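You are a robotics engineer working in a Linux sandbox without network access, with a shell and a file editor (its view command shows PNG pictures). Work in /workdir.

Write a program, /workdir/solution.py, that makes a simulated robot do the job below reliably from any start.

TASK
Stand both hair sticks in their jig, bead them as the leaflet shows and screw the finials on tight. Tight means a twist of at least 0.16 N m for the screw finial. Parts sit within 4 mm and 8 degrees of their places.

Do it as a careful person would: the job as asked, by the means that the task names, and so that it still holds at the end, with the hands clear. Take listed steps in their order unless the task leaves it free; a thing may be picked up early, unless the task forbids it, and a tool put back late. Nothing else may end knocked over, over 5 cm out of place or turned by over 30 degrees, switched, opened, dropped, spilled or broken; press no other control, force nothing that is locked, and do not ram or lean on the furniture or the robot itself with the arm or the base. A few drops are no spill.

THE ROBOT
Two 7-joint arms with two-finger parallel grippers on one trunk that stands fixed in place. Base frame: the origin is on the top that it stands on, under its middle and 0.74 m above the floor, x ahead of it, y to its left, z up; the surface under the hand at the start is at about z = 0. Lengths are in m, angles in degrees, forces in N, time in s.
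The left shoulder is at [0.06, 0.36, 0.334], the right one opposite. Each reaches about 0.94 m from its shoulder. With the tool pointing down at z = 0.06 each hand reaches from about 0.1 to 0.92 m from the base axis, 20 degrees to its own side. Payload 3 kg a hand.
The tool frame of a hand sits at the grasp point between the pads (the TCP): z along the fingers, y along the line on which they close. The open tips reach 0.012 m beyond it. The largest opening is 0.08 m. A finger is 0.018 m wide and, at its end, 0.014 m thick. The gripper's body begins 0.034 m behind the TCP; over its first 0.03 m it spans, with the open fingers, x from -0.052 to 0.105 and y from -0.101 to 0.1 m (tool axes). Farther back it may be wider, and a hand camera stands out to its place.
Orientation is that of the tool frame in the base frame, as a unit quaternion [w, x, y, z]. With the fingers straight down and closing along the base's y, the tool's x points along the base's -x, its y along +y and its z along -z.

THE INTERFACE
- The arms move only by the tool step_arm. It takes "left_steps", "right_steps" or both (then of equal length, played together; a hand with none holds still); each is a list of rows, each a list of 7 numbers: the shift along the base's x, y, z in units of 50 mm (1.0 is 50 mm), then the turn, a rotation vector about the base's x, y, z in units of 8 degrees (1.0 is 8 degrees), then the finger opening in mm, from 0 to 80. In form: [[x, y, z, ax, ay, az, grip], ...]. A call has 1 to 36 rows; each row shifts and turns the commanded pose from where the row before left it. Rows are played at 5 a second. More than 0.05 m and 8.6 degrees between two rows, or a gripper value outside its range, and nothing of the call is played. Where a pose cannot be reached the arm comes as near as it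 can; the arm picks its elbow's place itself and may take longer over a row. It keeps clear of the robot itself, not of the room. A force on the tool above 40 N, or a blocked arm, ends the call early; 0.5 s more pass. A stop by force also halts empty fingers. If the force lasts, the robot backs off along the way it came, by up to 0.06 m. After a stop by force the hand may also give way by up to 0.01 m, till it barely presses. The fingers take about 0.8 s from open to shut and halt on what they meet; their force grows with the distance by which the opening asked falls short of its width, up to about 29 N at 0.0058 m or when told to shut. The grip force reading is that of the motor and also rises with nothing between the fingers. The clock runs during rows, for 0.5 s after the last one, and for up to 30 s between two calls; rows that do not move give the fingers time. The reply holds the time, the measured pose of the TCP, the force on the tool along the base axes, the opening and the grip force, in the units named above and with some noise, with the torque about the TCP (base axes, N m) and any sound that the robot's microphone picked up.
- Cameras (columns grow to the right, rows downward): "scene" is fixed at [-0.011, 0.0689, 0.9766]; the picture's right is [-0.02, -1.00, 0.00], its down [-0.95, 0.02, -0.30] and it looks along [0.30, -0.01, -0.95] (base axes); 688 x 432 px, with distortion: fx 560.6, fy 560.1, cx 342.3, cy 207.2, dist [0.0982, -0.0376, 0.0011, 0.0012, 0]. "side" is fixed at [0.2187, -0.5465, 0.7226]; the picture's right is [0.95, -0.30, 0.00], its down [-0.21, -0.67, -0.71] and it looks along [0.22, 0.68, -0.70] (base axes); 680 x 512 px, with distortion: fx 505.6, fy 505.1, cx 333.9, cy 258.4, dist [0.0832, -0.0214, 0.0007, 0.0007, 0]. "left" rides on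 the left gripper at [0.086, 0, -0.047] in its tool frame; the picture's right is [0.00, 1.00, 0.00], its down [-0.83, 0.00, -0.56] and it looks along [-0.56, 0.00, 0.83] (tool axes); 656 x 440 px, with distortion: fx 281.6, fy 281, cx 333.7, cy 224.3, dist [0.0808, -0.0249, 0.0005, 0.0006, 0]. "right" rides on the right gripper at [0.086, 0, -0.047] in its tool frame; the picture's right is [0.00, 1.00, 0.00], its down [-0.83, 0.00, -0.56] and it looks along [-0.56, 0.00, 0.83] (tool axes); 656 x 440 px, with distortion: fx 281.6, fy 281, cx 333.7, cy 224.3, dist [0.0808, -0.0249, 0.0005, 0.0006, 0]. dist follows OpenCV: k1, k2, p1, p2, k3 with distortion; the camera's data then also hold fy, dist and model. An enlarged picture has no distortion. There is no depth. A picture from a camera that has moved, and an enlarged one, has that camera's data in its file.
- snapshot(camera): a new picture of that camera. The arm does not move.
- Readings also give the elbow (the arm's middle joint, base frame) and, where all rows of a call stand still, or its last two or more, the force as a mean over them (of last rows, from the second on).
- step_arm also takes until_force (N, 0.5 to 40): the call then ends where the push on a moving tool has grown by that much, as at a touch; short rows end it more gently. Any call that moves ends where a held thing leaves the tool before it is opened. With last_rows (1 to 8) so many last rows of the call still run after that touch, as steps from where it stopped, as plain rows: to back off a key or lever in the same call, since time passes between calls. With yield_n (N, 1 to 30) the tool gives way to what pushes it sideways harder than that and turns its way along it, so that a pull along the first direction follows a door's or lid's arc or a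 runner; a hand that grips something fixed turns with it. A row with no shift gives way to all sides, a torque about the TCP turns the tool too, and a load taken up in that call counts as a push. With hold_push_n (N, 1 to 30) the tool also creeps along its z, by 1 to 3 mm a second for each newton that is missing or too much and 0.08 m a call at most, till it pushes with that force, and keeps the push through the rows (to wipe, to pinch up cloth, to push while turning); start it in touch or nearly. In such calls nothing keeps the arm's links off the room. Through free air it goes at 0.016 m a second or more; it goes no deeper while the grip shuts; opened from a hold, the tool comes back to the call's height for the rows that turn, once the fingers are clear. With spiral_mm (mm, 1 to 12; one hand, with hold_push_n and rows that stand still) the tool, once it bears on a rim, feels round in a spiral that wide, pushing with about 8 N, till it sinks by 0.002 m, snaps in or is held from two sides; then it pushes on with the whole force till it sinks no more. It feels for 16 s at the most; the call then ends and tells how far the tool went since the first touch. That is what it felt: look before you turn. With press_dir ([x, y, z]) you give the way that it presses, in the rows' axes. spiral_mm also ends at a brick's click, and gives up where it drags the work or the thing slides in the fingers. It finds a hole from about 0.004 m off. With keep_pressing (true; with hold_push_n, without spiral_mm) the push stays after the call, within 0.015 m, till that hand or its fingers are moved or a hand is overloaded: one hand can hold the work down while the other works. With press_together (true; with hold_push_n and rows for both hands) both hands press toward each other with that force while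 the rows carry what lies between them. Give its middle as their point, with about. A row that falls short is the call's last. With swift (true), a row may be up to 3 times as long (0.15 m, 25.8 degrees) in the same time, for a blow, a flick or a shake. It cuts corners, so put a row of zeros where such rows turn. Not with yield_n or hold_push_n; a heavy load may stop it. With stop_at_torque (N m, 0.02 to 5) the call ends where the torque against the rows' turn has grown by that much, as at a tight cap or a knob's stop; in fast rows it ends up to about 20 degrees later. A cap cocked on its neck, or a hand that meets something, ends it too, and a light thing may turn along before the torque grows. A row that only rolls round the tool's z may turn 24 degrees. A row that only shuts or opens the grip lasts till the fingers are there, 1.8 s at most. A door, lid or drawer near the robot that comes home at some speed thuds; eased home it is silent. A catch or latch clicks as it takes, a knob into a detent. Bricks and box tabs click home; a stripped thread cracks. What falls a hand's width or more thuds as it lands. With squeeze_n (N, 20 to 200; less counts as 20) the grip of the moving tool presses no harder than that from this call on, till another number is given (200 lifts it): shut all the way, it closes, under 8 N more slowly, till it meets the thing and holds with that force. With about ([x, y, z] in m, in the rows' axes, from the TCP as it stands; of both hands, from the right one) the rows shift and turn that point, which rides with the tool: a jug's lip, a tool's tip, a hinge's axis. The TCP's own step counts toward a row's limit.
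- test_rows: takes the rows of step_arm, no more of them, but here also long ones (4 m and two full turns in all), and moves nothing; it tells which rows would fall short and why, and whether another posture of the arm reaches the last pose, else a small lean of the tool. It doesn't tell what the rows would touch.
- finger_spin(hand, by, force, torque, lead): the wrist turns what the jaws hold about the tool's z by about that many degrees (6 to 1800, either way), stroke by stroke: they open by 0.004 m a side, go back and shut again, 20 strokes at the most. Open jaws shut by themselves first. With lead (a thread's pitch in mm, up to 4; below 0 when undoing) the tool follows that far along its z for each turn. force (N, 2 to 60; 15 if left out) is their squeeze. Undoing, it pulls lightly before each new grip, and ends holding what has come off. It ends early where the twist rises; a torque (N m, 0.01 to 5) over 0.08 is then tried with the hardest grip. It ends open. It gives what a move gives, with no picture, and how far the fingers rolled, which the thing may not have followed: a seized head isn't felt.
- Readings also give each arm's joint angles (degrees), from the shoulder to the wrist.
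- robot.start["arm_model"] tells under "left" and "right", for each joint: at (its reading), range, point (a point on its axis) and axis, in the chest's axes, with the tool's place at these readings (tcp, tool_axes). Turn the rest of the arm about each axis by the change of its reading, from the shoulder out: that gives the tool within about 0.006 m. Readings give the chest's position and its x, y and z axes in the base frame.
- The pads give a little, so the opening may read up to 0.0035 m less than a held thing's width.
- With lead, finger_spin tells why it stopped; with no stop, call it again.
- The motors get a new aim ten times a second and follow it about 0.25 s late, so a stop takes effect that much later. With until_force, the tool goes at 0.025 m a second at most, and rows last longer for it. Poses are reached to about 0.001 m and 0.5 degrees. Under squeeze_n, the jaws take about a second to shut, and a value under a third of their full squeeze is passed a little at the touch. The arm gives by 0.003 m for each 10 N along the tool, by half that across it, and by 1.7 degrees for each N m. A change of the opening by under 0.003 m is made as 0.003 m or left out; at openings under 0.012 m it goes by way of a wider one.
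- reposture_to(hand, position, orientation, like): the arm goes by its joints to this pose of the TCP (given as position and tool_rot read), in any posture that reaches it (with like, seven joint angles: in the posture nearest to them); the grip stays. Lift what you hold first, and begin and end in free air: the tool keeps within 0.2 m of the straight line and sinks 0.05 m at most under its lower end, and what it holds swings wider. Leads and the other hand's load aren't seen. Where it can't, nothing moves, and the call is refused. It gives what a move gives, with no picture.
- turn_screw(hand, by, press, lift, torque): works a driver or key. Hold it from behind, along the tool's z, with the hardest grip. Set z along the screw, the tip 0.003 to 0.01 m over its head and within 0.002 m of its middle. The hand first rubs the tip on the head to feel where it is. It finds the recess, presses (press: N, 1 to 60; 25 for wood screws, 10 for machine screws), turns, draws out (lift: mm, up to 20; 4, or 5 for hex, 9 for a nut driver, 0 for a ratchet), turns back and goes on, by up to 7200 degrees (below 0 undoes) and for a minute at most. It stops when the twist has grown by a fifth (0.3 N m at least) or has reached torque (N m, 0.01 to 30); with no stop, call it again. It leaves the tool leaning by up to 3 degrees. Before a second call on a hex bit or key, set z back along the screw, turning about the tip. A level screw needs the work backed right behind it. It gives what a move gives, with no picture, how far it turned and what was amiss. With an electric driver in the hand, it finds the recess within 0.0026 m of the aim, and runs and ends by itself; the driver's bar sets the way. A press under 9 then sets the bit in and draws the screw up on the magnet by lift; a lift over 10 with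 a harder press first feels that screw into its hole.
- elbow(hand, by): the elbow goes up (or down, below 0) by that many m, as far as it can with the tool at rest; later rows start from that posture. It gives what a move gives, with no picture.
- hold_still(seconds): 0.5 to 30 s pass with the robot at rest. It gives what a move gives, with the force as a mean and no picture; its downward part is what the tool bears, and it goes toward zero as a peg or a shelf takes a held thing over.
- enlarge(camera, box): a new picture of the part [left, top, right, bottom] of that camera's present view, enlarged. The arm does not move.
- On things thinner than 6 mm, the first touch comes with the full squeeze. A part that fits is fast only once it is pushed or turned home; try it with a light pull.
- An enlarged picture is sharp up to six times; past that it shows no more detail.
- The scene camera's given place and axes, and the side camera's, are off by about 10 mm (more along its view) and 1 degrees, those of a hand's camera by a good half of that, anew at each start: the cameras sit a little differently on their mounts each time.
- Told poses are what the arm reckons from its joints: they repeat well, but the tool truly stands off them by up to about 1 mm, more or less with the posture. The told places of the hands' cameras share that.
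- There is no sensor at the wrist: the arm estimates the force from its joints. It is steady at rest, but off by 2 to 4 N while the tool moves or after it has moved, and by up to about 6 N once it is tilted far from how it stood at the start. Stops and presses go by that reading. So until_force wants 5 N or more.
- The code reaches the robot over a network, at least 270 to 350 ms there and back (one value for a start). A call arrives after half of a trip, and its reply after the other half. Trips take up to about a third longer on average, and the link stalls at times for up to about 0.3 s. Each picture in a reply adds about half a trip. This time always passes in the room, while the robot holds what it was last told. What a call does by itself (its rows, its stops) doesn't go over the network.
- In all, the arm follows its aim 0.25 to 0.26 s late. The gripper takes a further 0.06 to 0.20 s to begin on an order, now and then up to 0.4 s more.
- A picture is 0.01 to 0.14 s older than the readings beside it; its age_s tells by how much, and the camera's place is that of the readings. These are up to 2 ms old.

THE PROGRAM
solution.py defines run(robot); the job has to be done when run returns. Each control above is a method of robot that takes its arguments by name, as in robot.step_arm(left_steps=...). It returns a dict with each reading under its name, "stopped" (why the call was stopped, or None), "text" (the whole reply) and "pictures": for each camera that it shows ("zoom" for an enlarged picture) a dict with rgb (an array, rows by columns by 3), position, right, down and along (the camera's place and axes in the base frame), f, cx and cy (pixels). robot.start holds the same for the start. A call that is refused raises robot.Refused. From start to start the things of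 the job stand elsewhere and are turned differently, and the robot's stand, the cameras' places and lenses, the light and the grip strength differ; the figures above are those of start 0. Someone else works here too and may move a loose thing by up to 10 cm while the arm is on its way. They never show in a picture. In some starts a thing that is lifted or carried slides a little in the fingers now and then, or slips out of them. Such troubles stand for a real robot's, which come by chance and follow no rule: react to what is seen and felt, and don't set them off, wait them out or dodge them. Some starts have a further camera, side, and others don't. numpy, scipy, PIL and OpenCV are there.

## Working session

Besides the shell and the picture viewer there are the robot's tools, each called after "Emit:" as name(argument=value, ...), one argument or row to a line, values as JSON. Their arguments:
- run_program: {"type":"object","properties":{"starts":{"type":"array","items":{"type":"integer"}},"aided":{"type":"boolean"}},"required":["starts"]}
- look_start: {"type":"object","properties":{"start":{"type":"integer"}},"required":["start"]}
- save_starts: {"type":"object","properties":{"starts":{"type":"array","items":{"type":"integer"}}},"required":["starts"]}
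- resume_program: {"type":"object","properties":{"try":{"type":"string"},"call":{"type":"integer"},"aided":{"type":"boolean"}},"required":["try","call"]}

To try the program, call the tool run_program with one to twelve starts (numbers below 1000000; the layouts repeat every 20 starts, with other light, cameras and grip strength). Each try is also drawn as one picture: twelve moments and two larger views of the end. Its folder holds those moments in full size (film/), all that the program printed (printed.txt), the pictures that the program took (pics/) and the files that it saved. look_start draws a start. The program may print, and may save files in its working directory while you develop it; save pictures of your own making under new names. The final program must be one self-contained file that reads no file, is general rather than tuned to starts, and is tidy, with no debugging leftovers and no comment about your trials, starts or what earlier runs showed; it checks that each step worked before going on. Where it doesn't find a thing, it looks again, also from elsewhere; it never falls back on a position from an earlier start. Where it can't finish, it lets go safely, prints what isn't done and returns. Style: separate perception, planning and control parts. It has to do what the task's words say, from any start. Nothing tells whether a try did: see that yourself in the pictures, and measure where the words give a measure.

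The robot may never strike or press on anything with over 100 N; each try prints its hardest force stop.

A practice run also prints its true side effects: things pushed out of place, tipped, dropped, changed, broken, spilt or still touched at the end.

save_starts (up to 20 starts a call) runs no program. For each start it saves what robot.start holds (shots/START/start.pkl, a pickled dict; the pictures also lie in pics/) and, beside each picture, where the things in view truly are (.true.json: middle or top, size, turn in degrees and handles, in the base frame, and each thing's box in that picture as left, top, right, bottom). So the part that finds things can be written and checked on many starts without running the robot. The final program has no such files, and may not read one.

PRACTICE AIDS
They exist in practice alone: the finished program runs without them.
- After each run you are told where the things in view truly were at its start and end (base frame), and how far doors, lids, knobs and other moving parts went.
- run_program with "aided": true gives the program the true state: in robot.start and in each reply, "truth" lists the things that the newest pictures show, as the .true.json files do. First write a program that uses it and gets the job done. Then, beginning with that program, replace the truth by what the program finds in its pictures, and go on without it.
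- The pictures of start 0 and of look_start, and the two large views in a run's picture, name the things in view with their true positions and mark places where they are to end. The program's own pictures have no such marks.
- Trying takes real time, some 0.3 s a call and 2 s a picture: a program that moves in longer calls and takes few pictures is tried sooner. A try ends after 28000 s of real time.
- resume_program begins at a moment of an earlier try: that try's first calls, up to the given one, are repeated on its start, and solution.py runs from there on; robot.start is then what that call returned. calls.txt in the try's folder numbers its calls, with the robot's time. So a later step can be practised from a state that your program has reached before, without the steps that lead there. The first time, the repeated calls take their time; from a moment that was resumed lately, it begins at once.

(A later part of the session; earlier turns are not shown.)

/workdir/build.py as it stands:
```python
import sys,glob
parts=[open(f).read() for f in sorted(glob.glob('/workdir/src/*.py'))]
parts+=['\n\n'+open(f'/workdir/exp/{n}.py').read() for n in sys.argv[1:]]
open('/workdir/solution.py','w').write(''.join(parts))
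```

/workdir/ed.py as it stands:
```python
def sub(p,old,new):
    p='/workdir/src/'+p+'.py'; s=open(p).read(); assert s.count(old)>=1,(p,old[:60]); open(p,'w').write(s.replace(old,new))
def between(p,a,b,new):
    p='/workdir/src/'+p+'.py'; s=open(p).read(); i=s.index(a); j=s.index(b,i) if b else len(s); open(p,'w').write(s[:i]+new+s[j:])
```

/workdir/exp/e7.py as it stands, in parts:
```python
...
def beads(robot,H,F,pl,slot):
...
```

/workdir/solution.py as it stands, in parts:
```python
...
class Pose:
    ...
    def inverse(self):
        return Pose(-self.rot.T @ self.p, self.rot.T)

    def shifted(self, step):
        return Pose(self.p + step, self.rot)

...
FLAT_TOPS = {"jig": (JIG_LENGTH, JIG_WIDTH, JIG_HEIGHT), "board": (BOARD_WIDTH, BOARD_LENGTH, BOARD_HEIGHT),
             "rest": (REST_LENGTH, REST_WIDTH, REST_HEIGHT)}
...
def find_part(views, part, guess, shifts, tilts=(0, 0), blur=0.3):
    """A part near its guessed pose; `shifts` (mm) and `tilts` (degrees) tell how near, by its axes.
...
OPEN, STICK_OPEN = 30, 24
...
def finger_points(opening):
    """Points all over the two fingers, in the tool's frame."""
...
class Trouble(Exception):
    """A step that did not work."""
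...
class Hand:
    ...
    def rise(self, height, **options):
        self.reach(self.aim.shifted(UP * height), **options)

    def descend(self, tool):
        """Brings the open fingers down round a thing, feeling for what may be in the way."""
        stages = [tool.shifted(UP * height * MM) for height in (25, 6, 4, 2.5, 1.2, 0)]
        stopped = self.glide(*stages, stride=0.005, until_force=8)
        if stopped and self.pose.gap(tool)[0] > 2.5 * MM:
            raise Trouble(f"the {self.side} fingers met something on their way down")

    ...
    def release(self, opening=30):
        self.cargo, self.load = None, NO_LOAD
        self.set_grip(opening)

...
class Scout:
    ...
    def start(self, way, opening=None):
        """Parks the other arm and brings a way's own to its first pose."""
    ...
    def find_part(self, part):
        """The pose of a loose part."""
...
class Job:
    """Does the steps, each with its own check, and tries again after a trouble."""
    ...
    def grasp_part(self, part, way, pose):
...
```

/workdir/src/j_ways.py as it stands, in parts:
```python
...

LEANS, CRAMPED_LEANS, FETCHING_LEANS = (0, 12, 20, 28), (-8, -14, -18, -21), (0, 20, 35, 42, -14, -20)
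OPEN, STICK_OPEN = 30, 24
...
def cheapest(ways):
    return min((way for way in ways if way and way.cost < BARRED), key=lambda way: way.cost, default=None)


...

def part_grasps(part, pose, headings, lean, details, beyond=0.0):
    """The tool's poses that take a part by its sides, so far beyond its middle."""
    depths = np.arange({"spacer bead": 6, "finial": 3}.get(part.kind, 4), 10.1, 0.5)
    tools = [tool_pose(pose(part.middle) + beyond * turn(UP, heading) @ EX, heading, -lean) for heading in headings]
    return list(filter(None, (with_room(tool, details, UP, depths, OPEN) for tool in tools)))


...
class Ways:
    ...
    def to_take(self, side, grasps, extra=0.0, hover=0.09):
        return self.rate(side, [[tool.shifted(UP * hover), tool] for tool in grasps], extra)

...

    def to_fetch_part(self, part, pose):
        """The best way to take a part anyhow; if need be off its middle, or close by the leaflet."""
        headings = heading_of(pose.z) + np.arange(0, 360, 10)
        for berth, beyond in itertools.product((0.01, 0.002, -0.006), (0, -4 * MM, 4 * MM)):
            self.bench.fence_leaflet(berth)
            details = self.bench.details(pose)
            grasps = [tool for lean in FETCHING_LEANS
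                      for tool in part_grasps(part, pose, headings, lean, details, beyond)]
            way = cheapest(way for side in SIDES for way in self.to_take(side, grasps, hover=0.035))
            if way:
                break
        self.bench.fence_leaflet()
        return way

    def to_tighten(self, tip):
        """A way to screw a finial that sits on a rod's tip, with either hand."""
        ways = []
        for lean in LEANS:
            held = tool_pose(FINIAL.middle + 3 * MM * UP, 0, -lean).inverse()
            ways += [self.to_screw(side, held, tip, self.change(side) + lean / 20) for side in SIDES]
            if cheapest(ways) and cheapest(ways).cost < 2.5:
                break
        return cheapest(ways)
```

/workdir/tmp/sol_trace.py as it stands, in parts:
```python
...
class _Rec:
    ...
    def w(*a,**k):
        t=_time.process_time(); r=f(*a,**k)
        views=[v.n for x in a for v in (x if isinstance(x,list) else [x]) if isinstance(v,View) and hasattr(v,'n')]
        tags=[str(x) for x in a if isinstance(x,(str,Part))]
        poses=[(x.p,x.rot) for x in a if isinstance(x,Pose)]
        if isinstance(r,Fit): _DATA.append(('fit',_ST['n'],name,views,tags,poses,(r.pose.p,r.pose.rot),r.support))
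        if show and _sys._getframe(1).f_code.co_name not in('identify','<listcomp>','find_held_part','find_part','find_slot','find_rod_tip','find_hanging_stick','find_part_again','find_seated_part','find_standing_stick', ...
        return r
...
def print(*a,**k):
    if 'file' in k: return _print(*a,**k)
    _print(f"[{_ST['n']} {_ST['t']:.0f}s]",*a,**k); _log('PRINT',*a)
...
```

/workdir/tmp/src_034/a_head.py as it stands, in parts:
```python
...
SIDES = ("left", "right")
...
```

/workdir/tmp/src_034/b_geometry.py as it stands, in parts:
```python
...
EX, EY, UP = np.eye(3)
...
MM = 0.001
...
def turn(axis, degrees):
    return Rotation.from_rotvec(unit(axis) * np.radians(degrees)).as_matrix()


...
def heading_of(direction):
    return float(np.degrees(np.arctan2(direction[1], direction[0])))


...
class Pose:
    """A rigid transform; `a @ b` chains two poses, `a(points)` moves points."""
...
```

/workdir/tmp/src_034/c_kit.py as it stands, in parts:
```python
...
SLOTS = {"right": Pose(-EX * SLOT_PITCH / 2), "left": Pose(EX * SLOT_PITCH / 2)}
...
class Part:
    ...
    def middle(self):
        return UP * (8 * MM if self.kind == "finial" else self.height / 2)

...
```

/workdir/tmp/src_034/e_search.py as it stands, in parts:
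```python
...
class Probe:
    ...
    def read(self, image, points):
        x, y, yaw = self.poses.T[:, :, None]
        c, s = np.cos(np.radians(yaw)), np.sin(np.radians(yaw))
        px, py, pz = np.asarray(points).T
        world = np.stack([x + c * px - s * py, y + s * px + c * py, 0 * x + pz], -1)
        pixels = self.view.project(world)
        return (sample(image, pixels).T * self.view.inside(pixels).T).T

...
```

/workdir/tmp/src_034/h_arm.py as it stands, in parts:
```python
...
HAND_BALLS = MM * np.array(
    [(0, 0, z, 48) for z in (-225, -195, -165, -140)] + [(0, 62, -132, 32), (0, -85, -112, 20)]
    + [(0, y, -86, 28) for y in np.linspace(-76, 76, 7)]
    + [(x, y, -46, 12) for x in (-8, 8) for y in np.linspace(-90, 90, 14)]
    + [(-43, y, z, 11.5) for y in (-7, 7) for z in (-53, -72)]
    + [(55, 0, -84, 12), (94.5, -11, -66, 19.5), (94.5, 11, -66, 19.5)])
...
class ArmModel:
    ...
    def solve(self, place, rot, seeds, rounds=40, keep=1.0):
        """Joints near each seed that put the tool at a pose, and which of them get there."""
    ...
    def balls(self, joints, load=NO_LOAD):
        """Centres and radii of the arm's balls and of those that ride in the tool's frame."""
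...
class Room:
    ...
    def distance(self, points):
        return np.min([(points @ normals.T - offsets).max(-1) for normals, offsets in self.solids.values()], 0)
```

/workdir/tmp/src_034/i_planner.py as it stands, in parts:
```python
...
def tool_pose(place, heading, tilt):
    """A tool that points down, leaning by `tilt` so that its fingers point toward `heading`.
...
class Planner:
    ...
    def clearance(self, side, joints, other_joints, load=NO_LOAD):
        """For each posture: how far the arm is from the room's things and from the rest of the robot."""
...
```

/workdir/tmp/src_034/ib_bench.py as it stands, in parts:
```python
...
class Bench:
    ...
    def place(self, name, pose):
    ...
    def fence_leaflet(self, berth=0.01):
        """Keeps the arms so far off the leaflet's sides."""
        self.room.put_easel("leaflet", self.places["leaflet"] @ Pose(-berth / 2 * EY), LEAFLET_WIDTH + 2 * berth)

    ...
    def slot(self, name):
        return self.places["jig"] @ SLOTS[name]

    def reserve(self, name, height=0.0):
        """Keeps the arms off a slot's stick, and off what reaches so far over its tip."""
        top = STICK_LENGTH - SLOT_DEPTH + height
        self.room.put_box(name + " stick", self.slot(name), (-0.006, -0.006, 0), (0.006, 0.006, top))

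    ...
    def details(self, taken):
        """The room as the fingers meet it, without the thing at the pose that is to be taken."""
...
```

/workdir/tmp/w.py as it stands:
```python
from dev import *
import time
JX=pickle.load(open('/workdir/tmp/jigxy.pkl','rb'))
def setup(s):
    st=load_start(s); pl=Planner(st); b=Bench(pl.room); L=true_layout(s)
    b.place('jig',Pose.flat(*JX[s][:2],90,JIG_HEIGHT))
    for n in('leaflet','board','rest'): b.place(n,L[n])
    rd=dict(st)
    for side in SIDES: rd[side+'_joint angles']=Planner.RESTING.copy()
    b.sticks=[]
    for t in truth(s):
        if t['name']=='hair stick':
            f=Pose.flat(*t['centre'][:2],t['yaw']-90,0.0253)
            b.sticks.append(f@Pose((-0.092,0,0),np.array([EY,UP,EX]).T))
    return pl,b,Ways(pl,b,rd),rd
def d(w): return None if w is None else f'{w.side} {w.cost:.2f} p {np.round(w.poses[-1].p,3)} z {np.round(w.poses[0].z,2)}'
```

```bash
cd /workdir && cat > tmp/w10.py <<'E'
exec(open('tmp/w.py').read())
import sys,time
part=Part('red','round bead')
for s in map(int,sys.argv[1:]):
    pl,b,ways,rd=setup(s); b.sticks=[]
    for n in SLOTS: b.reserve(n); b.tips[n]=Pose(b.slot(n).p+UP*0.129)
    P=b.places
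    print(s,{k:(np.round(v.p,3),round(v.yaw)) for k,v in P.items()})
    for name,f,(x,y) in [('jig',P['jig'],xy) for xy in ((0,0.038),(0,-0.038),(0.087,0),(-0.087,0),(0,0.05))]:
        m=f(np.array([x,y,0]))*(1,1,0)+UP*0.009
        pose=Pose(m,turn(UP,f.yaw+20)@turn(EY,90))@Pose(-part.middle)
        det=b.details(pose); out=[]
        for lean in (20,28,35,42,50,-20):
            for beyond in (0,-4,-6,-8):
                g=part_grasps(part,pose,f.yaw+np.arange(0,360,10),lean,det,beyond*MM)
                cl=[(b.room.distance(t(HAND_BALLS[:,:3]))-HAND_BALLS[:,3]).min()*1000 for t in g]
                if g: out.append(f'L{lean}b{beyond}:{len(g)},{max(cl):.0f}')
        print(' ',(x,y),' '.join(out))
E
python3 - 0 5 < tmp/w10.py
```

```text
0 {'jig': (array([0.281, 0.085, 0.066]), 90), 'leaflet': (array([0.495, 0.041, 0.   ]), -81), 'board': (array([ 0.281, -0.147,  0.   ]), -66), 'rest': (array([0.258, 0.334, 0.   ]), -75)}
  (0, 0.038) L-20b-6:1,0 L-20b-8:1,0
  (0, -0.038) L-20b-6:1,0 L-20b-8:1,0
  (0.087, 0) L-20b-4:1,-4 L-20b-6:1,-4 L-20b-8:3,-4
  (-0.087, 0) L-20b-4:1,-17 L-20b-6:1,-17 L-20b-8:3,-17
  (0, 0.05) L20b0:4,3 L20b-4:2,3 L20b-6:4,3 L20b-8:3,-29 L28b0:3,3 L28b-4:2,3 L28b-6:2,3 L28b-8:3,-37 L35b0:3,-3 L35b-4:2,-3 L35b-6:2,-3 L35b-8:1,-34 L42b0:3,1 L42b-4:1,-3 L42b-6:2,-3 L42b-8:1,-32 L50b0:3,-1 L50b-4:1,-3 L50b-6:2,-3 L50b-8:1,-26 L-20b0:4,0 L-20b-4:5,0 L-20b-6:7,0 L-20b-8:7,0
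5 {'jig': (array([0.233, 0.034, 0.066]), 90), 'leaflet': (array([0.375, 0.15 , 0.   ]), -83), 'board': (array([ 0.272, -0.172,  0.   ]), -80), 'rest': (array([0.127, 0.163, 0.   ]), -87)}
  (0, 0.038) L-20b-6:1,-26 L-20b-8:1,-28
  (0, -0.038) L-20b-6:1,-3 L-20b-8:1,-4
  (0.087, 0) L-20b-4:1,0 L-20b-6:1,0 L-20b-8:3,0
  (-0.087, 0) L-20b-4:1,-17 L-20b-6:1,-17 L-20b-8:3,-17
  (0, 0.05) L20b0:4,-6 L20b-4:2,-2 L20b-6:4,0 L20b-8:3,-29 L28b0:3,-18 L28b-4:2,-18 L28b-6:2,-18 L28b-8:3,-37 L35b0:3,-29 L35b-4:2,-29 L35b-6:2,-29 L35b-8:1,-34 L42b0:3,-38 L42b-4:1,-42 L42b-6:2,-30 L42b-8:1,-32 L50b0:3,-44 L50b-4:1,-54 L50b-6:2,-26 L50b-8:1,-26 L-20b0:4,-16 L-20b-4:5,-8 L-20b-6:7,-10 L-20b-8:7,-12
```

```bash
cd /workdir && sed -i 's/for beyond in (0,-4,-6,-8)/for beyond in (0,4,6,8)/; s/(20,28,35,42,50,-20)/(20,28,35,42,50)/' tmp/w10.py && python3 - 0 5 < tmp/w10.py
```

```text
0 {'jig': (array([0.281, 0.085, 0.066]), 90), 'leaflet': (array([0.495, 0.041, 0.   ]), -81), 'board': (array([ 0.281, -0.147,  0.   ]), -66), 'rest': (array([0.258, 0.334, 0.   ]), -75)}
  (0, 0.038) L20b6:1,3 L20b8:1,3 L28b6:1,3 L28b8:1,3 L35b6:1,-3 L35b8:1,-3 L42b6:1,-3 L42b8:1,-3 L50b6:1,-3 L50b8:1,-3
  (0, -0.038) L20b6:1,3 L20b8:1,3 L28b6:1,3 L28b8:1,3 L35b6:1,3 L35b8:1,3 L42b6:1,3 L42b8:1,3 L50b6:1,3 L50b8:1,3
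  (0.087, 0) L20b4:1,-10 L20b6:1,-12 L20b8:3,-13 L28b4:1,-15 L28b6:1,-14 L28b8:3,-14 L35b4:1,-14 L35b6:1,-12 L35b8:3,-10 L42b4:1,-1 L42b6:1,-1 L42b8:1,-1 L50b4:1,-10 L50b6:1,-12 L50b8:1,-13
  (-0.087, 0) L20b4:1,-10 L20b6:1,-12 L20b8:3,-13 L28b4:1,-14 L28b6:1,-14 L28b8:3,-14 L35b4:1,-20 L35b6:1,-20 L35b8:3,-19 L42b4:1,-22 L42b6:1,-24 L42b8:1,-26 L50b4:1,-26 L50b6:1,-26 L50b8:1,-26
  (0, 0.05) L20b0:4,3 L20b4:5,3 L20b6:7,3 L20b8:7,3 L28b0:3,3 L28b4:5,3 L28b6:5,3 L28b8:7,3 L35b0:3,-3 L35b4:5,-3 L35b6:5,-2 L35b8:7,-1 L42b0:3,1 L42b4:5,5 L42b6:5,7 L42b8:7,7 L50b0:3,-1 L50b4:5,-0 L50b6:5,-2 L50b8:7,3
5 {'jig': (array([0.233, 0.034, 0.066]), 90), 'leaflet': (array([0.375, 0.15 , 0.   ]), -83), 'board': (array([ 0.272, -0.172,  0.   ]), -80), 'rest': (array([0.127, 0.163, 0.   ]), -87)}
  (0, 0.038) L20b6:1,0 L20b8:1,-2 L28b6:1,-18 L28b8:1,-18 L35b6:1,-29 L35b8:1,-29 L42b6:1,-42 L42b8:1,-42 L50b6:1,-54 L50b8:1,-54
  (0, -0.038) L20b6:1,3 L20b8:1,3 L28b6:1,3 L28b8:1,3 L35b6:1,3 L35b8:1,3 L42b6:1,4 L42b8:1,3 L50b6:1,-25 L50b8:1,-27
  (0.087, 0) L20b4:1,-10 L20b6:1,-12 L20b8:3,-13 L28b4:1,-15 L28b6:1,-15 L28b8:3,-15 L35b4:1,-14 L35b6:1,-12 L35b8:3,-10 L42b4:1,-1 L42b6:1,1 L42b8:1,2 L50b4:1,-3 L50b6:1,-3 L50b8:1,-3
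  (-0.087, 0) L20b4:1,-10 L20b6:1,-12 L20b8:3,-13 L28b4:1,-15 L28b6:1,-15 L28b8:3,-15 L35b4:1,-20 L35b6:1,-20 L35b8:3,-20 L42b4:1,-28 L42b6:1,-28 L42b8:1,-28 L50b4:1,-26 L50b6:1,-26 L50b8:1,-26
  (0, 0.05) L20b0:4,-6 L20b4:5,-9 L20b6:7,-9 L20b8:7,-9 L28b0:3,-18 L28b4:5,-18 L28b6:5,-18 L28b8:7,-18 L35b0:3,-29 L35b4:5,-29 L35b6:5,-31 L35b8:7,-29 L42b0:3,-38 L42b4:5,-37 L42b6:5,-37 L42b8:7,-39 L50b0:3,-44 L50b4:5,-48 L50b6:5,-50 L50b8:7,-37
```

```bash
cd /workdir && python3 - <<'E'
exec(open('ed.py').read())
sub('j_ways','''def part_grasps(part, pose, headings, lean, details, beyond=0.0):
    """The tool's poses that take a part by its sides, so far beyond its middle."""
    depths = np.arange({"spacer bead": 6, "finial": 3}.get(part.kind, 4), 10.1, 0.5)
    tools = [tool_pose(pose(part.middle) + beyond * turn(UP, heading) @ EX, heading, -lean) for heading in headings]
''','''def part_grasps(part, pose, headings, lean, details, short=0.0):
    """The tool's poses that take a part by its sides, so far short of its middle as the hand leans."""
    depths = np.arange({"spacer bead": 6, "finial": 3}.get(part.kind, 4), 10.1, 0.5)
    back = EX * np.copysign(short, lean)
    tools = [tool_pose(pose(part.middle) + turn(UP, heading) @ back, heading, -lean) for heading in headings]
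''')
between('j_ways','    def to_fetch_part','    def to_tighten','''    def to_fetch_part(self, part, pose):
        """The best way to take a part anyhow; if need be with the fingers' very tips, or close by the leaflet."""
        square = [place.yaw + np.arange(0, 360, 90) for place in self.bench.places.values()]
        headings = np.concatenate([heading_of(pose.z) + np.arange(0, 360, 10), *square])
        for berth, short in itertools.product((0.01, 0.002, -0.006), (0, 4 * MM, 6.5 * MM)):
            self.bench.fence_leaflet(berth)
            details = self.bench.details(pose)
            grasps = [tool for lean in FETCHING_LEANS
                      for tool in part_grasps(part, pose, headings, lean, details, short)]
            way = cheapest(way for side in SIDES for way in self.to_take(side, grasps, hover=0.035))
            if way:
                break
        self.bench.fence_leaflet()
        return way

''')
E
sed -i 's/f.yaw+20/f.yaw+24/' tmp/w9.py
(python3 - 0 5 < tmp/w9.py > tmp/o1.txt &  python3 - 12 3 < tmp/w9.py > tmp/o2.txt; wait); cat tmp/o1.txt tmp/o2.txt
```

```text
0 leaf(-0.17,-0.006):2.2 leaf(0,-0.006):1.4 leaf(0.17,-0.006):1.0 jig(0,0.038):NONE jig(0,-0.038):2.6 jig(0.05,0.04):NONE jig(0.087,0):NONE jig(-0.087,0):NONE jig(0,0.06):2.3 jig(0,-0.06):1.4 board(0.085,0):1.5 board(-0.085,0):2.4 board(0,0.105):0.7 board(0,-0.105):2.2
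5 leaf(-0.17,-0.006):1.1 leaf(0,-0.006):3.0 leaf(0.17,-0.006):NONE jig(0,0.038):NONE jig(0,-0.038):2.6 jig(0.05,0.04):NONE jig(0.087,0):NONE jig(-0.087,0):NONE jig(0,0.06):NONE jig(0,-0.06):2.6 board(0.085,0):1.1 board(-0.085,0):NONE board(0,0.105):1.3 board(0,-0.105):2.2
12 leaf(-0.17,-0.006):1.2 leaf(0,-0.006):1.7 leaf(0.17,-0.006):1.4 jig(0,0.038):NONE jig(0,-0.038):2.5 jig(0.05,0.04):NONE jig(0.087,0):NONE jig(-0.087,0):NONE jig(0,0.06):NONE jig(0,-0.06):1.4 board(0.085,0):1.3 board(-0.085,0):NONE board(0,0.105):0.7 board(0,-0.105):NONE
3 leaf(-0.17,-0.006):2.0 leaf(0,-0.006):1.2 leaf(0.17,-0.006):1.4 jig(0,0.038):NONE jig(0,-0.038):2.6 jig(0.05,0.04):NONE jig(0.087,0):NONE jig(-0.087,0):NONE jig(0,0.06):NONE jig(0,-0.06):1.4 board(0.085,0):2.2 board(-0.085,0):NONE board(0,0.105):0.7 board(0,-0.105):1.2
```

```bash
cd /workdir && cat > tmp/w11.py <<'E'
exec(open('tmp/w.py').read())
import sys,time
part=Part('red','round bead')
def why(pl,side,tool):
    arm=pl.arms[side]; rng=np.random.default_rng(0)
    seeds=np.clip(rng.normal(pl.RESTING,(60,35,55,25,55,35,90),(200,7)),arm.low,arm.high)
    j,g=arm.solve(tool.p,tool.rot,seeds,keep=4); j=j[g]
    if not len(j): return 'noIK'
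    c=pl.clearance(side,j,pl.RESTING); k=c.argmax()
    cen,rad,link=arm.balls(j[k]); cen=cen[0]; mv=link>=2
    ds={n:(((cen[mv]@N.T-o).max(-1))-rad[mv]) for n,(N,o) in pl.room.solids.items()}
    n=min(ds,key=lambda n:ds[n].min())
    return f'{c[k]*1000:.0f} {n}:{ds[n].min()*1000:.0f}#{ds[n].argmin()}'
for s in map(int,sys.argv[1:]):
    pl,b,ways,rd=setup(s); b.sticks=[]
    for n in SLOTS: b.reserve(n); b.tips[n]=Pose(b.slot(n).p+UP*0.129)
    P=b.places
    print(s,{k:(np.round(v.p,3),round(v.yaw)) for k,v in P.items()})
    for name,f,(x,y) in [('jig',P['jig'],xy) for xy in ((0,0.038),(0,0.06),(0.087,0),(-0.087,0))]+[('board',P['board'],(-0.085,0))]:
        m=f(np.array([x,y,0]))*(1,1,0)+UP*0.009
        pose=Pose(m,turn(UP,f.yaw+20)@turn(EY,90))@Pose(-part.middle)
        det=b.details(pose); print(name,x,y,np.round(m,3))
        for lean in (0,12,20,28,42,-14,-20):
            for g in part_grasps(part,pose,f.yaw+np.arange(0,360,90),lean,det,6.5*MM):
                print('   ',lean,np.round(g.x,1),[why(pl,side,g) for side in SIDES])
E
python3 - 0 < tmp/w11.py
```

```text
0 {'jig': (array([0.281, 0.085, 0.066]), 90), 'leaflet': (array([0.495, 0.041, 0.   ]), -81), 'board': (array([ 0.281, -0.147,  0.   ]), -66), 'rest': (array([0.258, 0.334, 0.   ]), -75)}
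jig 0 0.038 [0.243 0.085 0.009]
    0 [ 1. -0.  0.] ['-9 left stick:-9#14', '-9 left stick:-9#14']
    12 [ 1.  -0.   0.2] ['4 jig:4#40', '4 jig:4#53']
    20 [ 0.9 -0.   0.3] ['3 mast:3#6', '-7 right stick:-7#10']
    28 [ 0.9 -0.   0.5] ['-1 left stick:-1#10', '-5 right stick:-5#10']
    42 [ 0.7 -0.   0.7] ['-3 mast plate:-3#14', '-3 mast plate:-3#14']
    -14 [-1.   0.  -0.2] ['-3 jig:-3#54', '-3 jig:-3#54']
    -20 [-0.9  0.  -0.3] ['0 jig:0#54', '-12 right stick:-12#10']
jig 0 0.06 [0.221 0.085 0.009]
    0 [ 1. -0.  0.] ['-7 jig:-7#60', '-7 jig:-7#59']
    0 [-1.  0.  0.] ['-12 jig:-12#54', '-12 jig:-12#54']
    12 [ 1.  -0.   0.2] ['3 right stick:3#60', '3 mast:3#6']
    12 [-1.   0.   0.2] ['-22 jig:-22#54', '-22 jig:-22#56']
    20 [ 0.9 -0.   0.3] ['-7 right stick:-7#12', '-4 mast:-4#6']
    20 [-0.9  0.   0.3] ['-29 jig:-29#54', '-29 jig:-29#54']
    28 [ 0.9 -0.   0.5] ['3 left stick:3#59', '3 left stick:3#59']
    28 [-0.9  0.   0.5] ['-32 jig:-32#56', '-32 jig:-32#54']
    42 [ 0.7 -0.   0.7] ['-3 mast plate:-3#14', '-3 mast plate:-3#14']
    -14 [ 1.  -0.  -0.2] ['-16 right stick:-16#17', '-16 right stick:-16#17']
    -14 [-1.   0.  -0.2] ['-3 jig:-3#54', '-3 jig:-3#54']
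    -20 [ 0.9 -0.  -0.3] ['-16 right stick:-16#17', '-16 right stick:-16#17']
    -20 [-0.9  0.  -0.3] ['-8 right stick:-8#12', '-10 mast:-10#6']
jig 0.087 0 [0.281 0.172 0.009]
    0 [-0. -1.  0.] ['-16 left stick:-16#58', '-29 left stick:-29#11']
    12 [-0.  -1.   0.2] ['-1 left stick:-1#58', '-19 left stick:-19#11']
    20 [-0.  -0.9  0.3] ['-13 left stick:-13#59', '-14 left stick:-14#11']
    28 [-0.  -0.9  0.5] ['-14 left stick:-14#59', '-14 left stick:-14#59']
    42 [-0.  -0.7  0.7] ['-1 rest:-1#57', '-1 rest:-1#55']
    -14 [ 0.   1.  -0.2] ['-3 jig:-3#54', '-17 left stick:-17#11']
    -20 [ 0.   0.9 -0.3] ['-4 rest:-4#59', '-14 left stick:-14#11']
jig -0.087 0 [ 0.281 -0.002  0.009]
    0 [0. 1. 0.] ['-16 right stick:-16#58', '-16 right stick:-16#58']
    12 [0.  1.  0.2] ['-14 right stick:-14#12', '-1 right stick:-1#58']
    20 [0.  0.9 0.3] ['-13 right stick:-13#60', '-13 right stick:-13#59']
    28 [0.  0.9 0.5] ['-14 right stick:-14#59', '-14 right stick:-14#59']
    42 [0.  0.7 0.7] ['-25 board:-25#56', '-25 board:-25#56']
    -14 [-0.  -1.  -0.2] ['-17 right stick:-17#11', '-6 board:-6#60']
    -20 [-0.  -0.9 -0.3] ['-17 board:-17#59', '-17 board:-17#59']
board -0.085 0 [ 0.247 -0.069  0.009]
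    0 [ 0.4 -0.9  0. ] ['-5 right stick:-5#12', '6 board:6#47']
    12 [ 0.4 -0.9  0.2] ['3 jig:3#19', '3 jig:3#19']
    20 [ 0.4 -0.9  0.3] ['-0 jig:-0#20', '-0 jig:-0#19']
    28 [ 0.4 -0.8  0.5] ['-5 jig:-5#19', '-5 jig:-5#19']
    42 [ 0.3 -0.7  0.7] ['-35 left stick:-35#11', '-18 jig:-18#19']
    -14 [-0.4  0.9 -0.2] ['2 jig:2#25', '2 jig:2#25']
    -20 [-0.4  0.9 -0.3] ['-0 jig:-0#24', '-0 jig:-0#24']
```

```bash
cd /workdir && python3 - <<'E'
exec(open('ed.py').read())
sub('j_ways','(0, 20, 35, 42, -14, -20)','(0, 12, 20, 35, 42, -14, -20)')
E
(time python3 - 0 5 < tmp/w9.py > tmp/o1.txt &  python3 - 12 3 < tmp/w9.py > tmp/o2.txt; wait); cat tmp/o1.txt tmp/o2.txt
```

```text
0 leaf(-0.17,-0.006):2.2 leaf(0,-0.006):1.4 leaf(0.17,-0.006):1.0 jig(0,0.038):4.5 jig(0,-0.038):2.6 jig(0.05,0.04):NONE jig(0.087,0):NONE jig(-0.087,0):NONE jig(0,0.06):2.3 jig(0,-0.06):1.4 board(0.085,0):1.2 board(-0.085,0):2.2 board(0,0.105):0.7 board(0,-0.105):2.6
5 leaf(-0.17,-0.006):1.1 leaf(0,-0.006):3.0 leaf(0.17,-0.006):NONE jig(0,0.038):NONE jig(0,-0.038):2.6 jig(0.05,0.04):NONE jig(0.087,0):NONE jig(-0.087,0):NONE jig(0,0.06):NONE jig(0,-0.06):2.6 board(0.085,0):1.1 board(-0.085,0):NONE board(0,0.105):1.3 board(0,-0.105):2.0
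12 leaf(-0.17,-0.006):1.2 leaf(0,-0.006):1.6 leaf(0.17,-0.006):1.4 jig(0,0.038):NONE jig(0,-0.038):2.5 jig(0.05,0.04):NONE jig(0.087,0):NONE jig(-0.087,0):NONE jig(0,0.06):NONE jig(0,-0.06):1.4 board(0.085,0):1.3 board(-0.085,0):NONE board(0,0.105):0.7 board(0,-0.105):NONE
3 leaf(-0.17,-0.006):2.0 leaf(0,-0.006):1.2 leaf(0.17,-0.006):1.4 jig(0,0.038):NONE jig(0,-0.038):2.6 jig(0.05,0.04):NONE jig(0.087,0):NONE jig(-0.087,0):NONE jig(0,0.06):NONE jig(0,-0.06):1.4 board(0.085,0):1.3 board(-0.085,0):3.4 board(0,0.105):0.7 board(0,-0.105):1.2
real	5m47.395s
user	5m31.282s
sys	0m9.638s
```

```bash
cd /workdir && cat > exp/e13.py <<'E'
_SPOTS=[[('jig',(0.01,-1))],[('jig',(0.0,1)),('jig',(0.03,-1))],[('board',(1,0.02)),('board',(0.02,1))],[('board',(0.02,-1)),('board',(-1,0.0))],[('board',(-1,0.02)),('board',(0,1))],[('jig',(-0.04,-1))]]
_seen=set()
def _plant(job,part,choices):
    pose=job.scout.find_part(part); b=job.bench
    for thing,(x,y) in choices:
        L,W,_=FLAT_TOPS[thing]; r=part.width/2+1.0*MM
        x=x*(L/2+r) if abs(x)==1 else x; y=y*(W/2+r) if abs(y)==1 else y
        target=Pose(b.places[thing](np.array([x,y,0]))*(1,1,0))
        way=job.ways.to_fetch_part(part,target)
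        if not way: print('no plant',thing,x,y); continue
        held=way.poses[-1].inverse()@target; det=b.details(pose)
        tools=[Pose(pose.p,turn(UP,h))@held.inverse() for h in range(0,360,15)]
        tools=[t for t in tools if det.distance(t(finger_points(OPEN))).min()>1*MM]
        take=cheapest(job.ways.to_take(way.side,tools,hover=0.035))
        if not take: print('no take',thing,x,y); continue
        hand=job.grasp_part(part,take,pose)
        job.scout.start(way); hand.descend(way.poses[-1].shifted(UP*0.7*MM)); hand.release(OPEN); hand.rise(0.035)
        print('planted',part,thing,round(x,3),round(y,3),np.round(target.p,3),np.round(way.poses[-1].z,2))
        raise Trouble('planted')
_tbd=Job.thread_bead
def _tb2(self,name,part):
    k=sum(map(len,self.bench.beads.values()))
    if k not in _seen and k<len(_SPOTS):
        _seen.add(k); _plant(self,part,_SPOTS[k])
    return _tbd(self,name,part)
Job.thread_bead=_tb2
E
python3 build.py trace e13; python3 -c "import ast;ast.parse(open('/workdir/solution.py').read())"
```

```text
(no output)
```

Emit:
run_program(
  starts=[0,3,5,13],
)

```text
start 0: the program ran to its end; ended at 2074 s after 1245 calls; force stops 1, the hardest at 43 N; side effects: none; picture: runs/035_start0/film.png
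truly, at the start (base frame, m): hair stick middle [0.238, 0.312, 0.025], turned 15.0 degrees; spacer bead middle [0.303, -0.137, 0.024], turned -66.0 degrees; round bead middle [0.236, -0.222, 0.028], turned -66.0 degrees; barrel bead middle [0.239, -0.111, 0.028], turned -66.0 degrees; round bead middle [0.347, -0.117, 0.028], turned -66.0 degrees; spacer bead middle [0.279, -0.202, 0.024], turned -66.0 degrees; hair stick middle [0.287, 0.324, 0.025], turned 15.0 degrees; round bead middle [0.195, -0.131, 0.028], turned -66.0 degrees; barrel bead middle [0.323, -0.183, 0.028], turned -66.0 degrees; barrel bead middle [0.259, -0.157, 0.028], turned -66.0 degrees; round bead middle [0.326, -0.072, 0.028], turned -66.0 degrees; screw finial middle [0.215, -0.176, 0.03], turned 114.0 degrees; screw finial middle [0.367, -0.163, 0.03], turned 114.0 degrees; leaflet middle [0.59, 0.056, 0.133], turned -81.0 degrees; stick rest middle [0.258, 0.334, 0.011], turned -75.0 degrees; bead board middle [0.281, -0.147, 0.013], turned -66.0 degrees
truly, at the end (base frame, m): hair stick middle [0.285, 0.12, 0.102], turned -90.0 degrees; spacer bead middle [0.285, 0.121, 0.129], turned -7.0 degrees; round bead middle [0.285, 0.12, 0.14], turned 73.0 degrees; barrel bead middle [0.288, 0.044, 0.164], turned -40.0 degrees; round bead middle [0.288, 0.043, 0.132], turned -65.0 degrees; spacer bead middle [0.249, 0.08, 0.004], turned 84.0 degrees; hair stick middle [0.287, 0.042, 0.102], turned -90.0 degrees; round bead middle [0.285, 0.12, 0.171], turned -6.0 degrees; barrel bead middle [0.288, 0.043, 0.148], turned 169.0 degrees; barrel bead middle [0.285, 0.121, 0.156], turned -154.0 degrees; round bead middle [0.289, 0.044, 0.179], turned -98.0 degrees; screw finial middle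 [0.216, -0.175, 0.03], turned 114.0 degrees; screw finial middle [0.368, -0.162, 0.03], turned 114.0 degrees
[121 225s] no plant jig 0.01 -0.038000000000000006
[158 320s] planted gold spacer bead jig 0.0 0.037 [0.248 0.08  0.   ] [ 0.21 -0.   -0.98]
[158 320s] Trouble at 'thread a gold spacer bead on the left stick': planted
[212 414s] planted yellow barrel bead board 0.083 0.02 [ 0.332 -0.215  0.   ] [ 0.08 -0.19 -0.98]
[212 414s] Trouble at 'thread a yellow barrel bead on the right stick': planted
[300 573s] planted teal round bead board 0.02 -0.105 [ 0.196 -0.21   0.   ] [-0.19 -0.09 -0.98]
[300 573s] Trouble at 'thread a teal round bead on the left stick': planted
[355 677s] Trouble at 'thread a teal round bead on the left stick': the teal round bead is no longer where it was
[418 793s] planted white barrel bead board -0.083 0.02 [ 0.297 -0.23   0.   ] [ 0.08 -0.19 -0.98]
[418 793s] Trouble at 'thread a white barrel bead on the right stick': planted
[472 876s] no plant jig -0.04 -0.036500000000000005
[700 1226s] Trouble at 'thread a gold spacer bead on the left stick': cannot find a gold spacer bead
[730 1275s] Trouble at 'thread a gold spacer bead on the left stick': neither arm can reach there
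[762 1343s] Trouble at 'thread a gold spacer bead on the left stick': neither arm can reach there
[793 1409s] Trouble at 'thread a gold spacer bead on the left stick': neither arm can reach there
[915 1602s] Trouble at 'thread a gold spacer bead on the left stick': the left hand did not get there: stopped in row 3 (left hand): the force on the tool passed its limit at 43 N (the readings are from after the stop); the commanded pose is now the measured one
[1080 1834s] Trouble at 'thread a gold spacer bead on the left stick': cannot find a gold spacer bead
[1243 2069s] Trouble at 'thread a gold spacer bead on the left stick': cannot find a gold spacer bead
[1245 2074s] Not done: thread a gold spacer bead on the left stick; start a finial on the right stick; screw the right finial tight; start a finial on the left stick; screw the left finial tight
real 3292s cpu 510s

start 3: the program ran to its end; ended at 1635 s after 779 calls; force stops 0; side effects: none; picture: runs/035_start3/film.png
truly, at the start (base frame, m): hair stick middle [0.326, 0.241, 0.025], turned 2.0 degrees; spacer bead middle [0.296, -0.175, 0.024], turned -104.0 degrees; round bead middle [0.191, -0.201, 0.028], turned -104.0 degrees; barrel bead middle [0.261, -0.115, 0.028], turned -104.0 degrees; round bead middle [0.343, -0.186, 0.028], turned -104.0 degrees; spacer bead middle [0.238, -0.212, 0.024], turned -104.0 degrees; hair stick middle [0.376, 0.243, 0.025], turned 2.0 degrees; round bead middle [0.215, -0.104, 0.028], turned -104.0 degrees; barrel bead middle [0.284, -0.224, 0.028], turned -104.0 degrees; barrel bead middle [0.249, -0.164, 0.028], turned -104.0 degrees; round bead middle [0.355, -0.138, 0.028], turned -104.0 degrees; screw finial middle [0.203, -0.152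, 0.03], turned 76.0 degrees; screw finial middle [0.331, -0.235, 0.03], turned 76.0 degrees; leaflet middle [0.55, 0.121, 0.133], turned -85.0 degrees; stick rest middle [0.351, 0.259, 0.011], turned -88.0 degrees; snap pearl middle [0.347, -0.45, 0.027], turned 90.0 degrees
truly, at the end (base frame, m): hair stick middle [0.235, -0.01, 0.102], turned -87.0 degrees; spacer bead middle [0.235, 0.07, 0.129], turned -115.0 degrees; round bead middle [0.234, 0.07, 0.14], turned 111.0 degrees; barrel bead middle [0.235, 0.07, 0.156], turned -57.0 degrees; round bead middle [0.234, -0.009, 0.132], turned -136.0 degrees; spacer bead middle [0.235, 0.071, 0.183], turned -115.0 degrees; hair stick middle [0.235, 0.07, 0.102], turned -91.0 degrees; round bead middle [0.235, 0.071, 0.171], turned -42.0 degrees; barrel bead middle [0.234, -0.01, 0.148], turned 104.0 degrees; barrel bead middle [0.234, -0.01, 0.164], turned -112.0 degrees; round bead middle [0.234, -0.01, 0.179], turned -109.0 degrees; screw finial middle [0.234, -0.01, 0.197], turned 163.0 degrees; screw finial middle [0.235, 0.071, 0.197], turned -11.0 degrees
[127 251s] Trouble at 'thread a red round bead on the right stick': the left arm finds no way there
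[171 334s] no plant jig 0.0 0.037000000000000005
[171 334s] no plant jig 0.03 -0.037000000000000005
[206 425s] planted yellow barrel bead board 0.083 0.02 [ 0.274 -0.255  0.   ] [-0.05 -0.2  -0.98]
[206 425s] Trouble at 'thread a yellow barrel bead on the right stick': planted
[298 602s] planted teal round bead board 0.02 -0.105 [ 0.381 -0.178  0.   ] [-0.64  0.18 -0.74]
[298 602s] Trouble at 'thread a teal round bead on the left stick': planted
[381 778s] planted white barrel bead board -0.083 0.02 [ 0.314 -0.091  0.   ] [ 0.05  0.2  -0.98]
[381 778s] Trouble at 'thread a white barrel bead on the right stick': planted
[435 866s] no plant jig -0.04 -0.036500000000000005
[672 1371s] The right finial took a twist of 0.19 N m.
[776 1624s] The left finial took a twist of 0.23 N m.
[779 1635s] Both hair sticks are done.
real 2836s cpu 258s

start 5: the program ran to its end; ended at 1459 s after 700 calls; force stops 0; side effects: none; picture: runs/035_start5/film.png
truly, at the start (base frame, m): hair stick middle [0.103, 0.145, 0.025], turned 3.0 degrees; spacer bead middle [0.296, -0.168, 0.024], turned -80.0 degrees; round bead middle [0.21, -0.235, 0.028], turned -80.0 degrees; barrel bead middle [0.239, -0.128, 0.028], turned -80.0 degrees; round bead middle [0.343, -0.159, 0.028], turned -80.0 degrees; spacer bead middle [0.257, -0.226, 0.024], turned -80.0 degrees; hair stick middle [0.153, 0.148, 0.025], turned 3.0 degrees; round bead middle [0.192, -0.136, 0.028], turned -80.0 degrees; barrel bead middle [0.305, -0.217, 0.028], turned -80.0 degrees; barrel bead middle [0.248, -0.177, 0.028], turned -80.0 degrees; round bead middle [0.334, -0.11, 0.028], turned -80.0 degrees; screw finial middle [0.201, -0.185, 0.03], turned 100.0 degrees; screw finial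 middle [0.352, -0.208, 0.03], turned 100.0 degrees; leaflet middle [0.471, 0.162, 0.133], turned -83.0 degrees; snap pearl middle [0.347, -0.45, 0.027], turned 90.0 degrees; snap pearl middle [0.347, -0.5, 0.027], turned 90.0 degrees
truly, at the end (base frame, m): hair stick middle [0.235, 0.07, 0.102], turned -90.0 degrees; spacer bead middle [0.297, -0.165, 0.024], turned -81.0 degrees; round bead middle [0.235, 0.071, 0.141], turned -117.0 degrees; barrel bead middle [0.235, -0.01, 0.164], turned -50.0 degrees; round bead middle [0.235, -0.01, 0.133], turned -52.0 degrees; spacer bead middle [0.235, 0.07, 0.129], turned -110.0 degrees; hair stick middle [0.235, -0.01, 0.102], turned -92.0 degrees; round bead middle [0.273, 0.04, 0.008], turned 24.0 degrees; barrel bead middle [0.235, -0.01, 0.148], turned 99.0 degrees; barrel bead middle [0.268, -0.255, 0.008], turned 72.0 degrees; round bead middle [0.336, -0.108, 0.028], turned -81.0 degrees; screw finial middle [0.202, -0.18, 0.03], turned 99.0 degrees; screw finial middle [0.353, -0.206, 0.03], turned 99.0 degrees
[190 408s] planted red round bead jig 0.01 -0.038 [0.273 0.04  0.   ] [-0.21 -0.   -0.98]
[190 408s] Trouble at 'thread a red round bead on the right stick': planted
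[226 471s] no plant jig 0.0 0.037000000000000005
[226 471s] no plant jig 0.03 -0.037000000000000005
[247 537s] no plant board 0.08349999999999999 0.02
[258 592s] Trouble at 'thread a yellow barrel bead on the right stick': the left fingers met something on their way down
[332 738s] planted teal round bead board 0.02 -0.105 [ 0.174 -0.213  0.   ] [-0.21 -0.03 -0.98]
[332 738s] Trouble at 'thread a teal round bead on the left stick': planted
[361 790s] Trouble at 'thread a teal round bead on the left stick': the left fingers met something on their way down
[390 847s] Trouble at 'thread a teal round bead on the left stick': the left fingers met something on their way down
[448 958s] planted white barrel bead board -0.083 0.02 [ 0.267 -0.256  0.   ] [ 0.03 -0.21 -0.98]
[448 958s] Trouble at 'thread a white barrel bead on the right stick': planted
[500 1048s] no plant jig -0.04 -0.036500000000000005
[505 1079s] Trouble at 'thread a white barrel bead on the left stick': the left fingers met something on their way down
[536 1140s] Trouble at 'thread a white barrel bead on the left stick': the left fingers met something on their way down
[567 1201s] Trouble at 'thread a white barrel bead on the left stick': the left fingers met something on their way down
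[599 1265s] Trouble at 'thread a white barrel bead on the left stick': the left fingers met something on their way down
[631 1326s] Trouble at 'thread a white barrel bead on the left stick': the left fingers met something on their way down
[664 1387s] Trouble at 'thread a white barrel bead on the left stick': the left fingers met something on their way down
[695 1447s] Trouble at 'thread a white barrel bead on the left stick': the left fingers met something on their way down
[700 1459s] Not done: thread a white barrel bead on the left stick; thread a purple round bead on the right stick; thread a red round bead on the left stick; thread a gold spacer bead on the left stick; start a finial on the right stick; screw the right finial tight; start a finial on the left stick; screw the left finial tight
real 2304s cpu 332s

start 13: the program ran to its end; ended at 1711 s after 805 calls; force stops 1, the hardest at 42 N; side effects: none; picture: runs/035_start13/film.png
truly, at the start (base frame, m): hair stick middle [0.22, 0.291, 0.025], turned -2.0 degrees; spacer bead middle [0.215, -0.116, 0.024], turned -69.0 degrees; round bead middle [0.143, -0.196, 0.028], turned -69.0 degrees; barrel bead middle [0.152, -0.086, 0.028], turned -69.0 degrees; round bead middle [0.259, -0.099, 0.028], turned -69.0 degrees; spacer bead middle [0.187, -0.179, 0.024], turned -69.0 degrees; hair stick middle [0.27, 0.289, 0.025], turned -2.0 degrees; round bead middle [0.107, -0.103, 0.028], turned -69.0 degrees; barrel bead middle [0.232, -0.162, 0.028], turned -69.0 degrees; barrel bead middle [0.17, -0.133, 0.028], turned -69.0 degrees; round bead middle [0.242, -0.052, 0.028], turned -69.0 degrees; screw finial middle [0.125, -0.15, 0.03], turned 111.0 degrees; screw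 finial middle [0.277, -0.145, 0.03], turned 111.0 degrees; leaflet middle [0.563, 0.18, 0.133], turned -81.0 degrees; stick rest middle [0.246, 0.307, 0.011], turned -92.0 degrees
truly, at the end (base frame, m): hair stick middle [0.286, 0.04, 0.102], turned -90.0 degrees; spacer bead middle [0.286, 0.12, 0.129], turned -99.0 degrees; round bead middle [0.285, 0.12, 0.14], turned 167.0 degrees; barrel bead middle [0.445, 0.51, 0.007], turned 124.0 degrees; round bead middle [0.287, 0.04, 0.133], turned -151.0 degrees; spacer bead middle [0.247, 0.08, 0.004], turned 125.0 degrees; hair stick middle [0.285, 0.12, 0.102], turned -90.0 degrees; round bead middle [0.285, 0.12, 0.171], turned -39.0 degrees; barrel bead middle [0.287, 0.04, 0.148], turned 28.0 degrees; barrel bead middle [0.285, 0.12, 0.156], turned 23.0 degrees; round bead middle [0.336, 0.09, 0.008], turned -70.0 degrees; screw finial middle [0.125, -0.15, 0.03], turned 110.0 degrees; screw finial middle [0.278, -0.146, 0.03], turned 110.0 degrees
[118 213s] no plant jig 0.01 -0.038000000000000006
[163 338s] planted gold spacer bead jig 0.0 0.037 [0.248 0.08  0.   ] [ 0.21 -0.   -0.98]
[163 338s] Trouble at 'thread a gold spacer bead on the left stick': planted
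[215 428s] planted yellow barrel bead board 0.083 0.02 [ 0.147 -0.052  0.   ] [-0.07  0.2  -0.98]
[215 428s] Trouble at 'thread a yellow barrel bead on the right stick': planted
[240 470s] Trouble at 'thread a yellow barrel bead on the right stick': neither arm can reach there
[264 535s] Trouble at 'thread a yellow barrel bead on the right stick': neither arm can reach there
[289 603s] Trouble at 'thread a yellow barrel bead on the right stick': neither arm can reach there
[371 783s] planted teal round bead board 0.02 -0.105 [ 0.102 -0.18   0.   ] [-0.2  -0.07 -0.98]
[371 783s] Trouble at 'thread a teal round bead on the left stick': planted
[460 945s] no plant board -0.08349999999999999 0.02
[460 945s] no plant board 0 0.10350000000000001
[483 1013s] no plant jig -0.04 -0.036500000000000005
[572 1187s] Trouble at 'thread a gold spacer bead on the left stick': the gold spacer bead is no longer where it was
[608 1261s] Trouble at 'thread a gold spacer bead on the left stick': the left arm finds no way there
[644 1349s] Trouble at 'thread a gold spacer bead on the left stick': the gold spacer bead is no longer where it was
[689 1447s] Trouble at 'thread a gold spacer bead on the left stick': the gold spacer bead is no longer where it was
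[730 1530s] Trouble at 'thread a gold spacer bead on the left stick': the left arm finds no way there
[762 1606s] Trouble at 'thread a gold spacer bead on the left stick': the left arm finds no way there
[798 1699s] Trouble at 'thread a gold spacer bead on the left stick': the left arm was stopped on its way: stopped (left hand): the force on the tool passed its limit at 42 N (the readings are from after the stop); the commanded pose is now the measured one
[803 1711s] Not done: thread a gold spacer bead on the left stick; start a finial on the right stick; screw the right finial tight; start a finial on the left stick; screw the left finial tight
real 2660s cpu 493s
```

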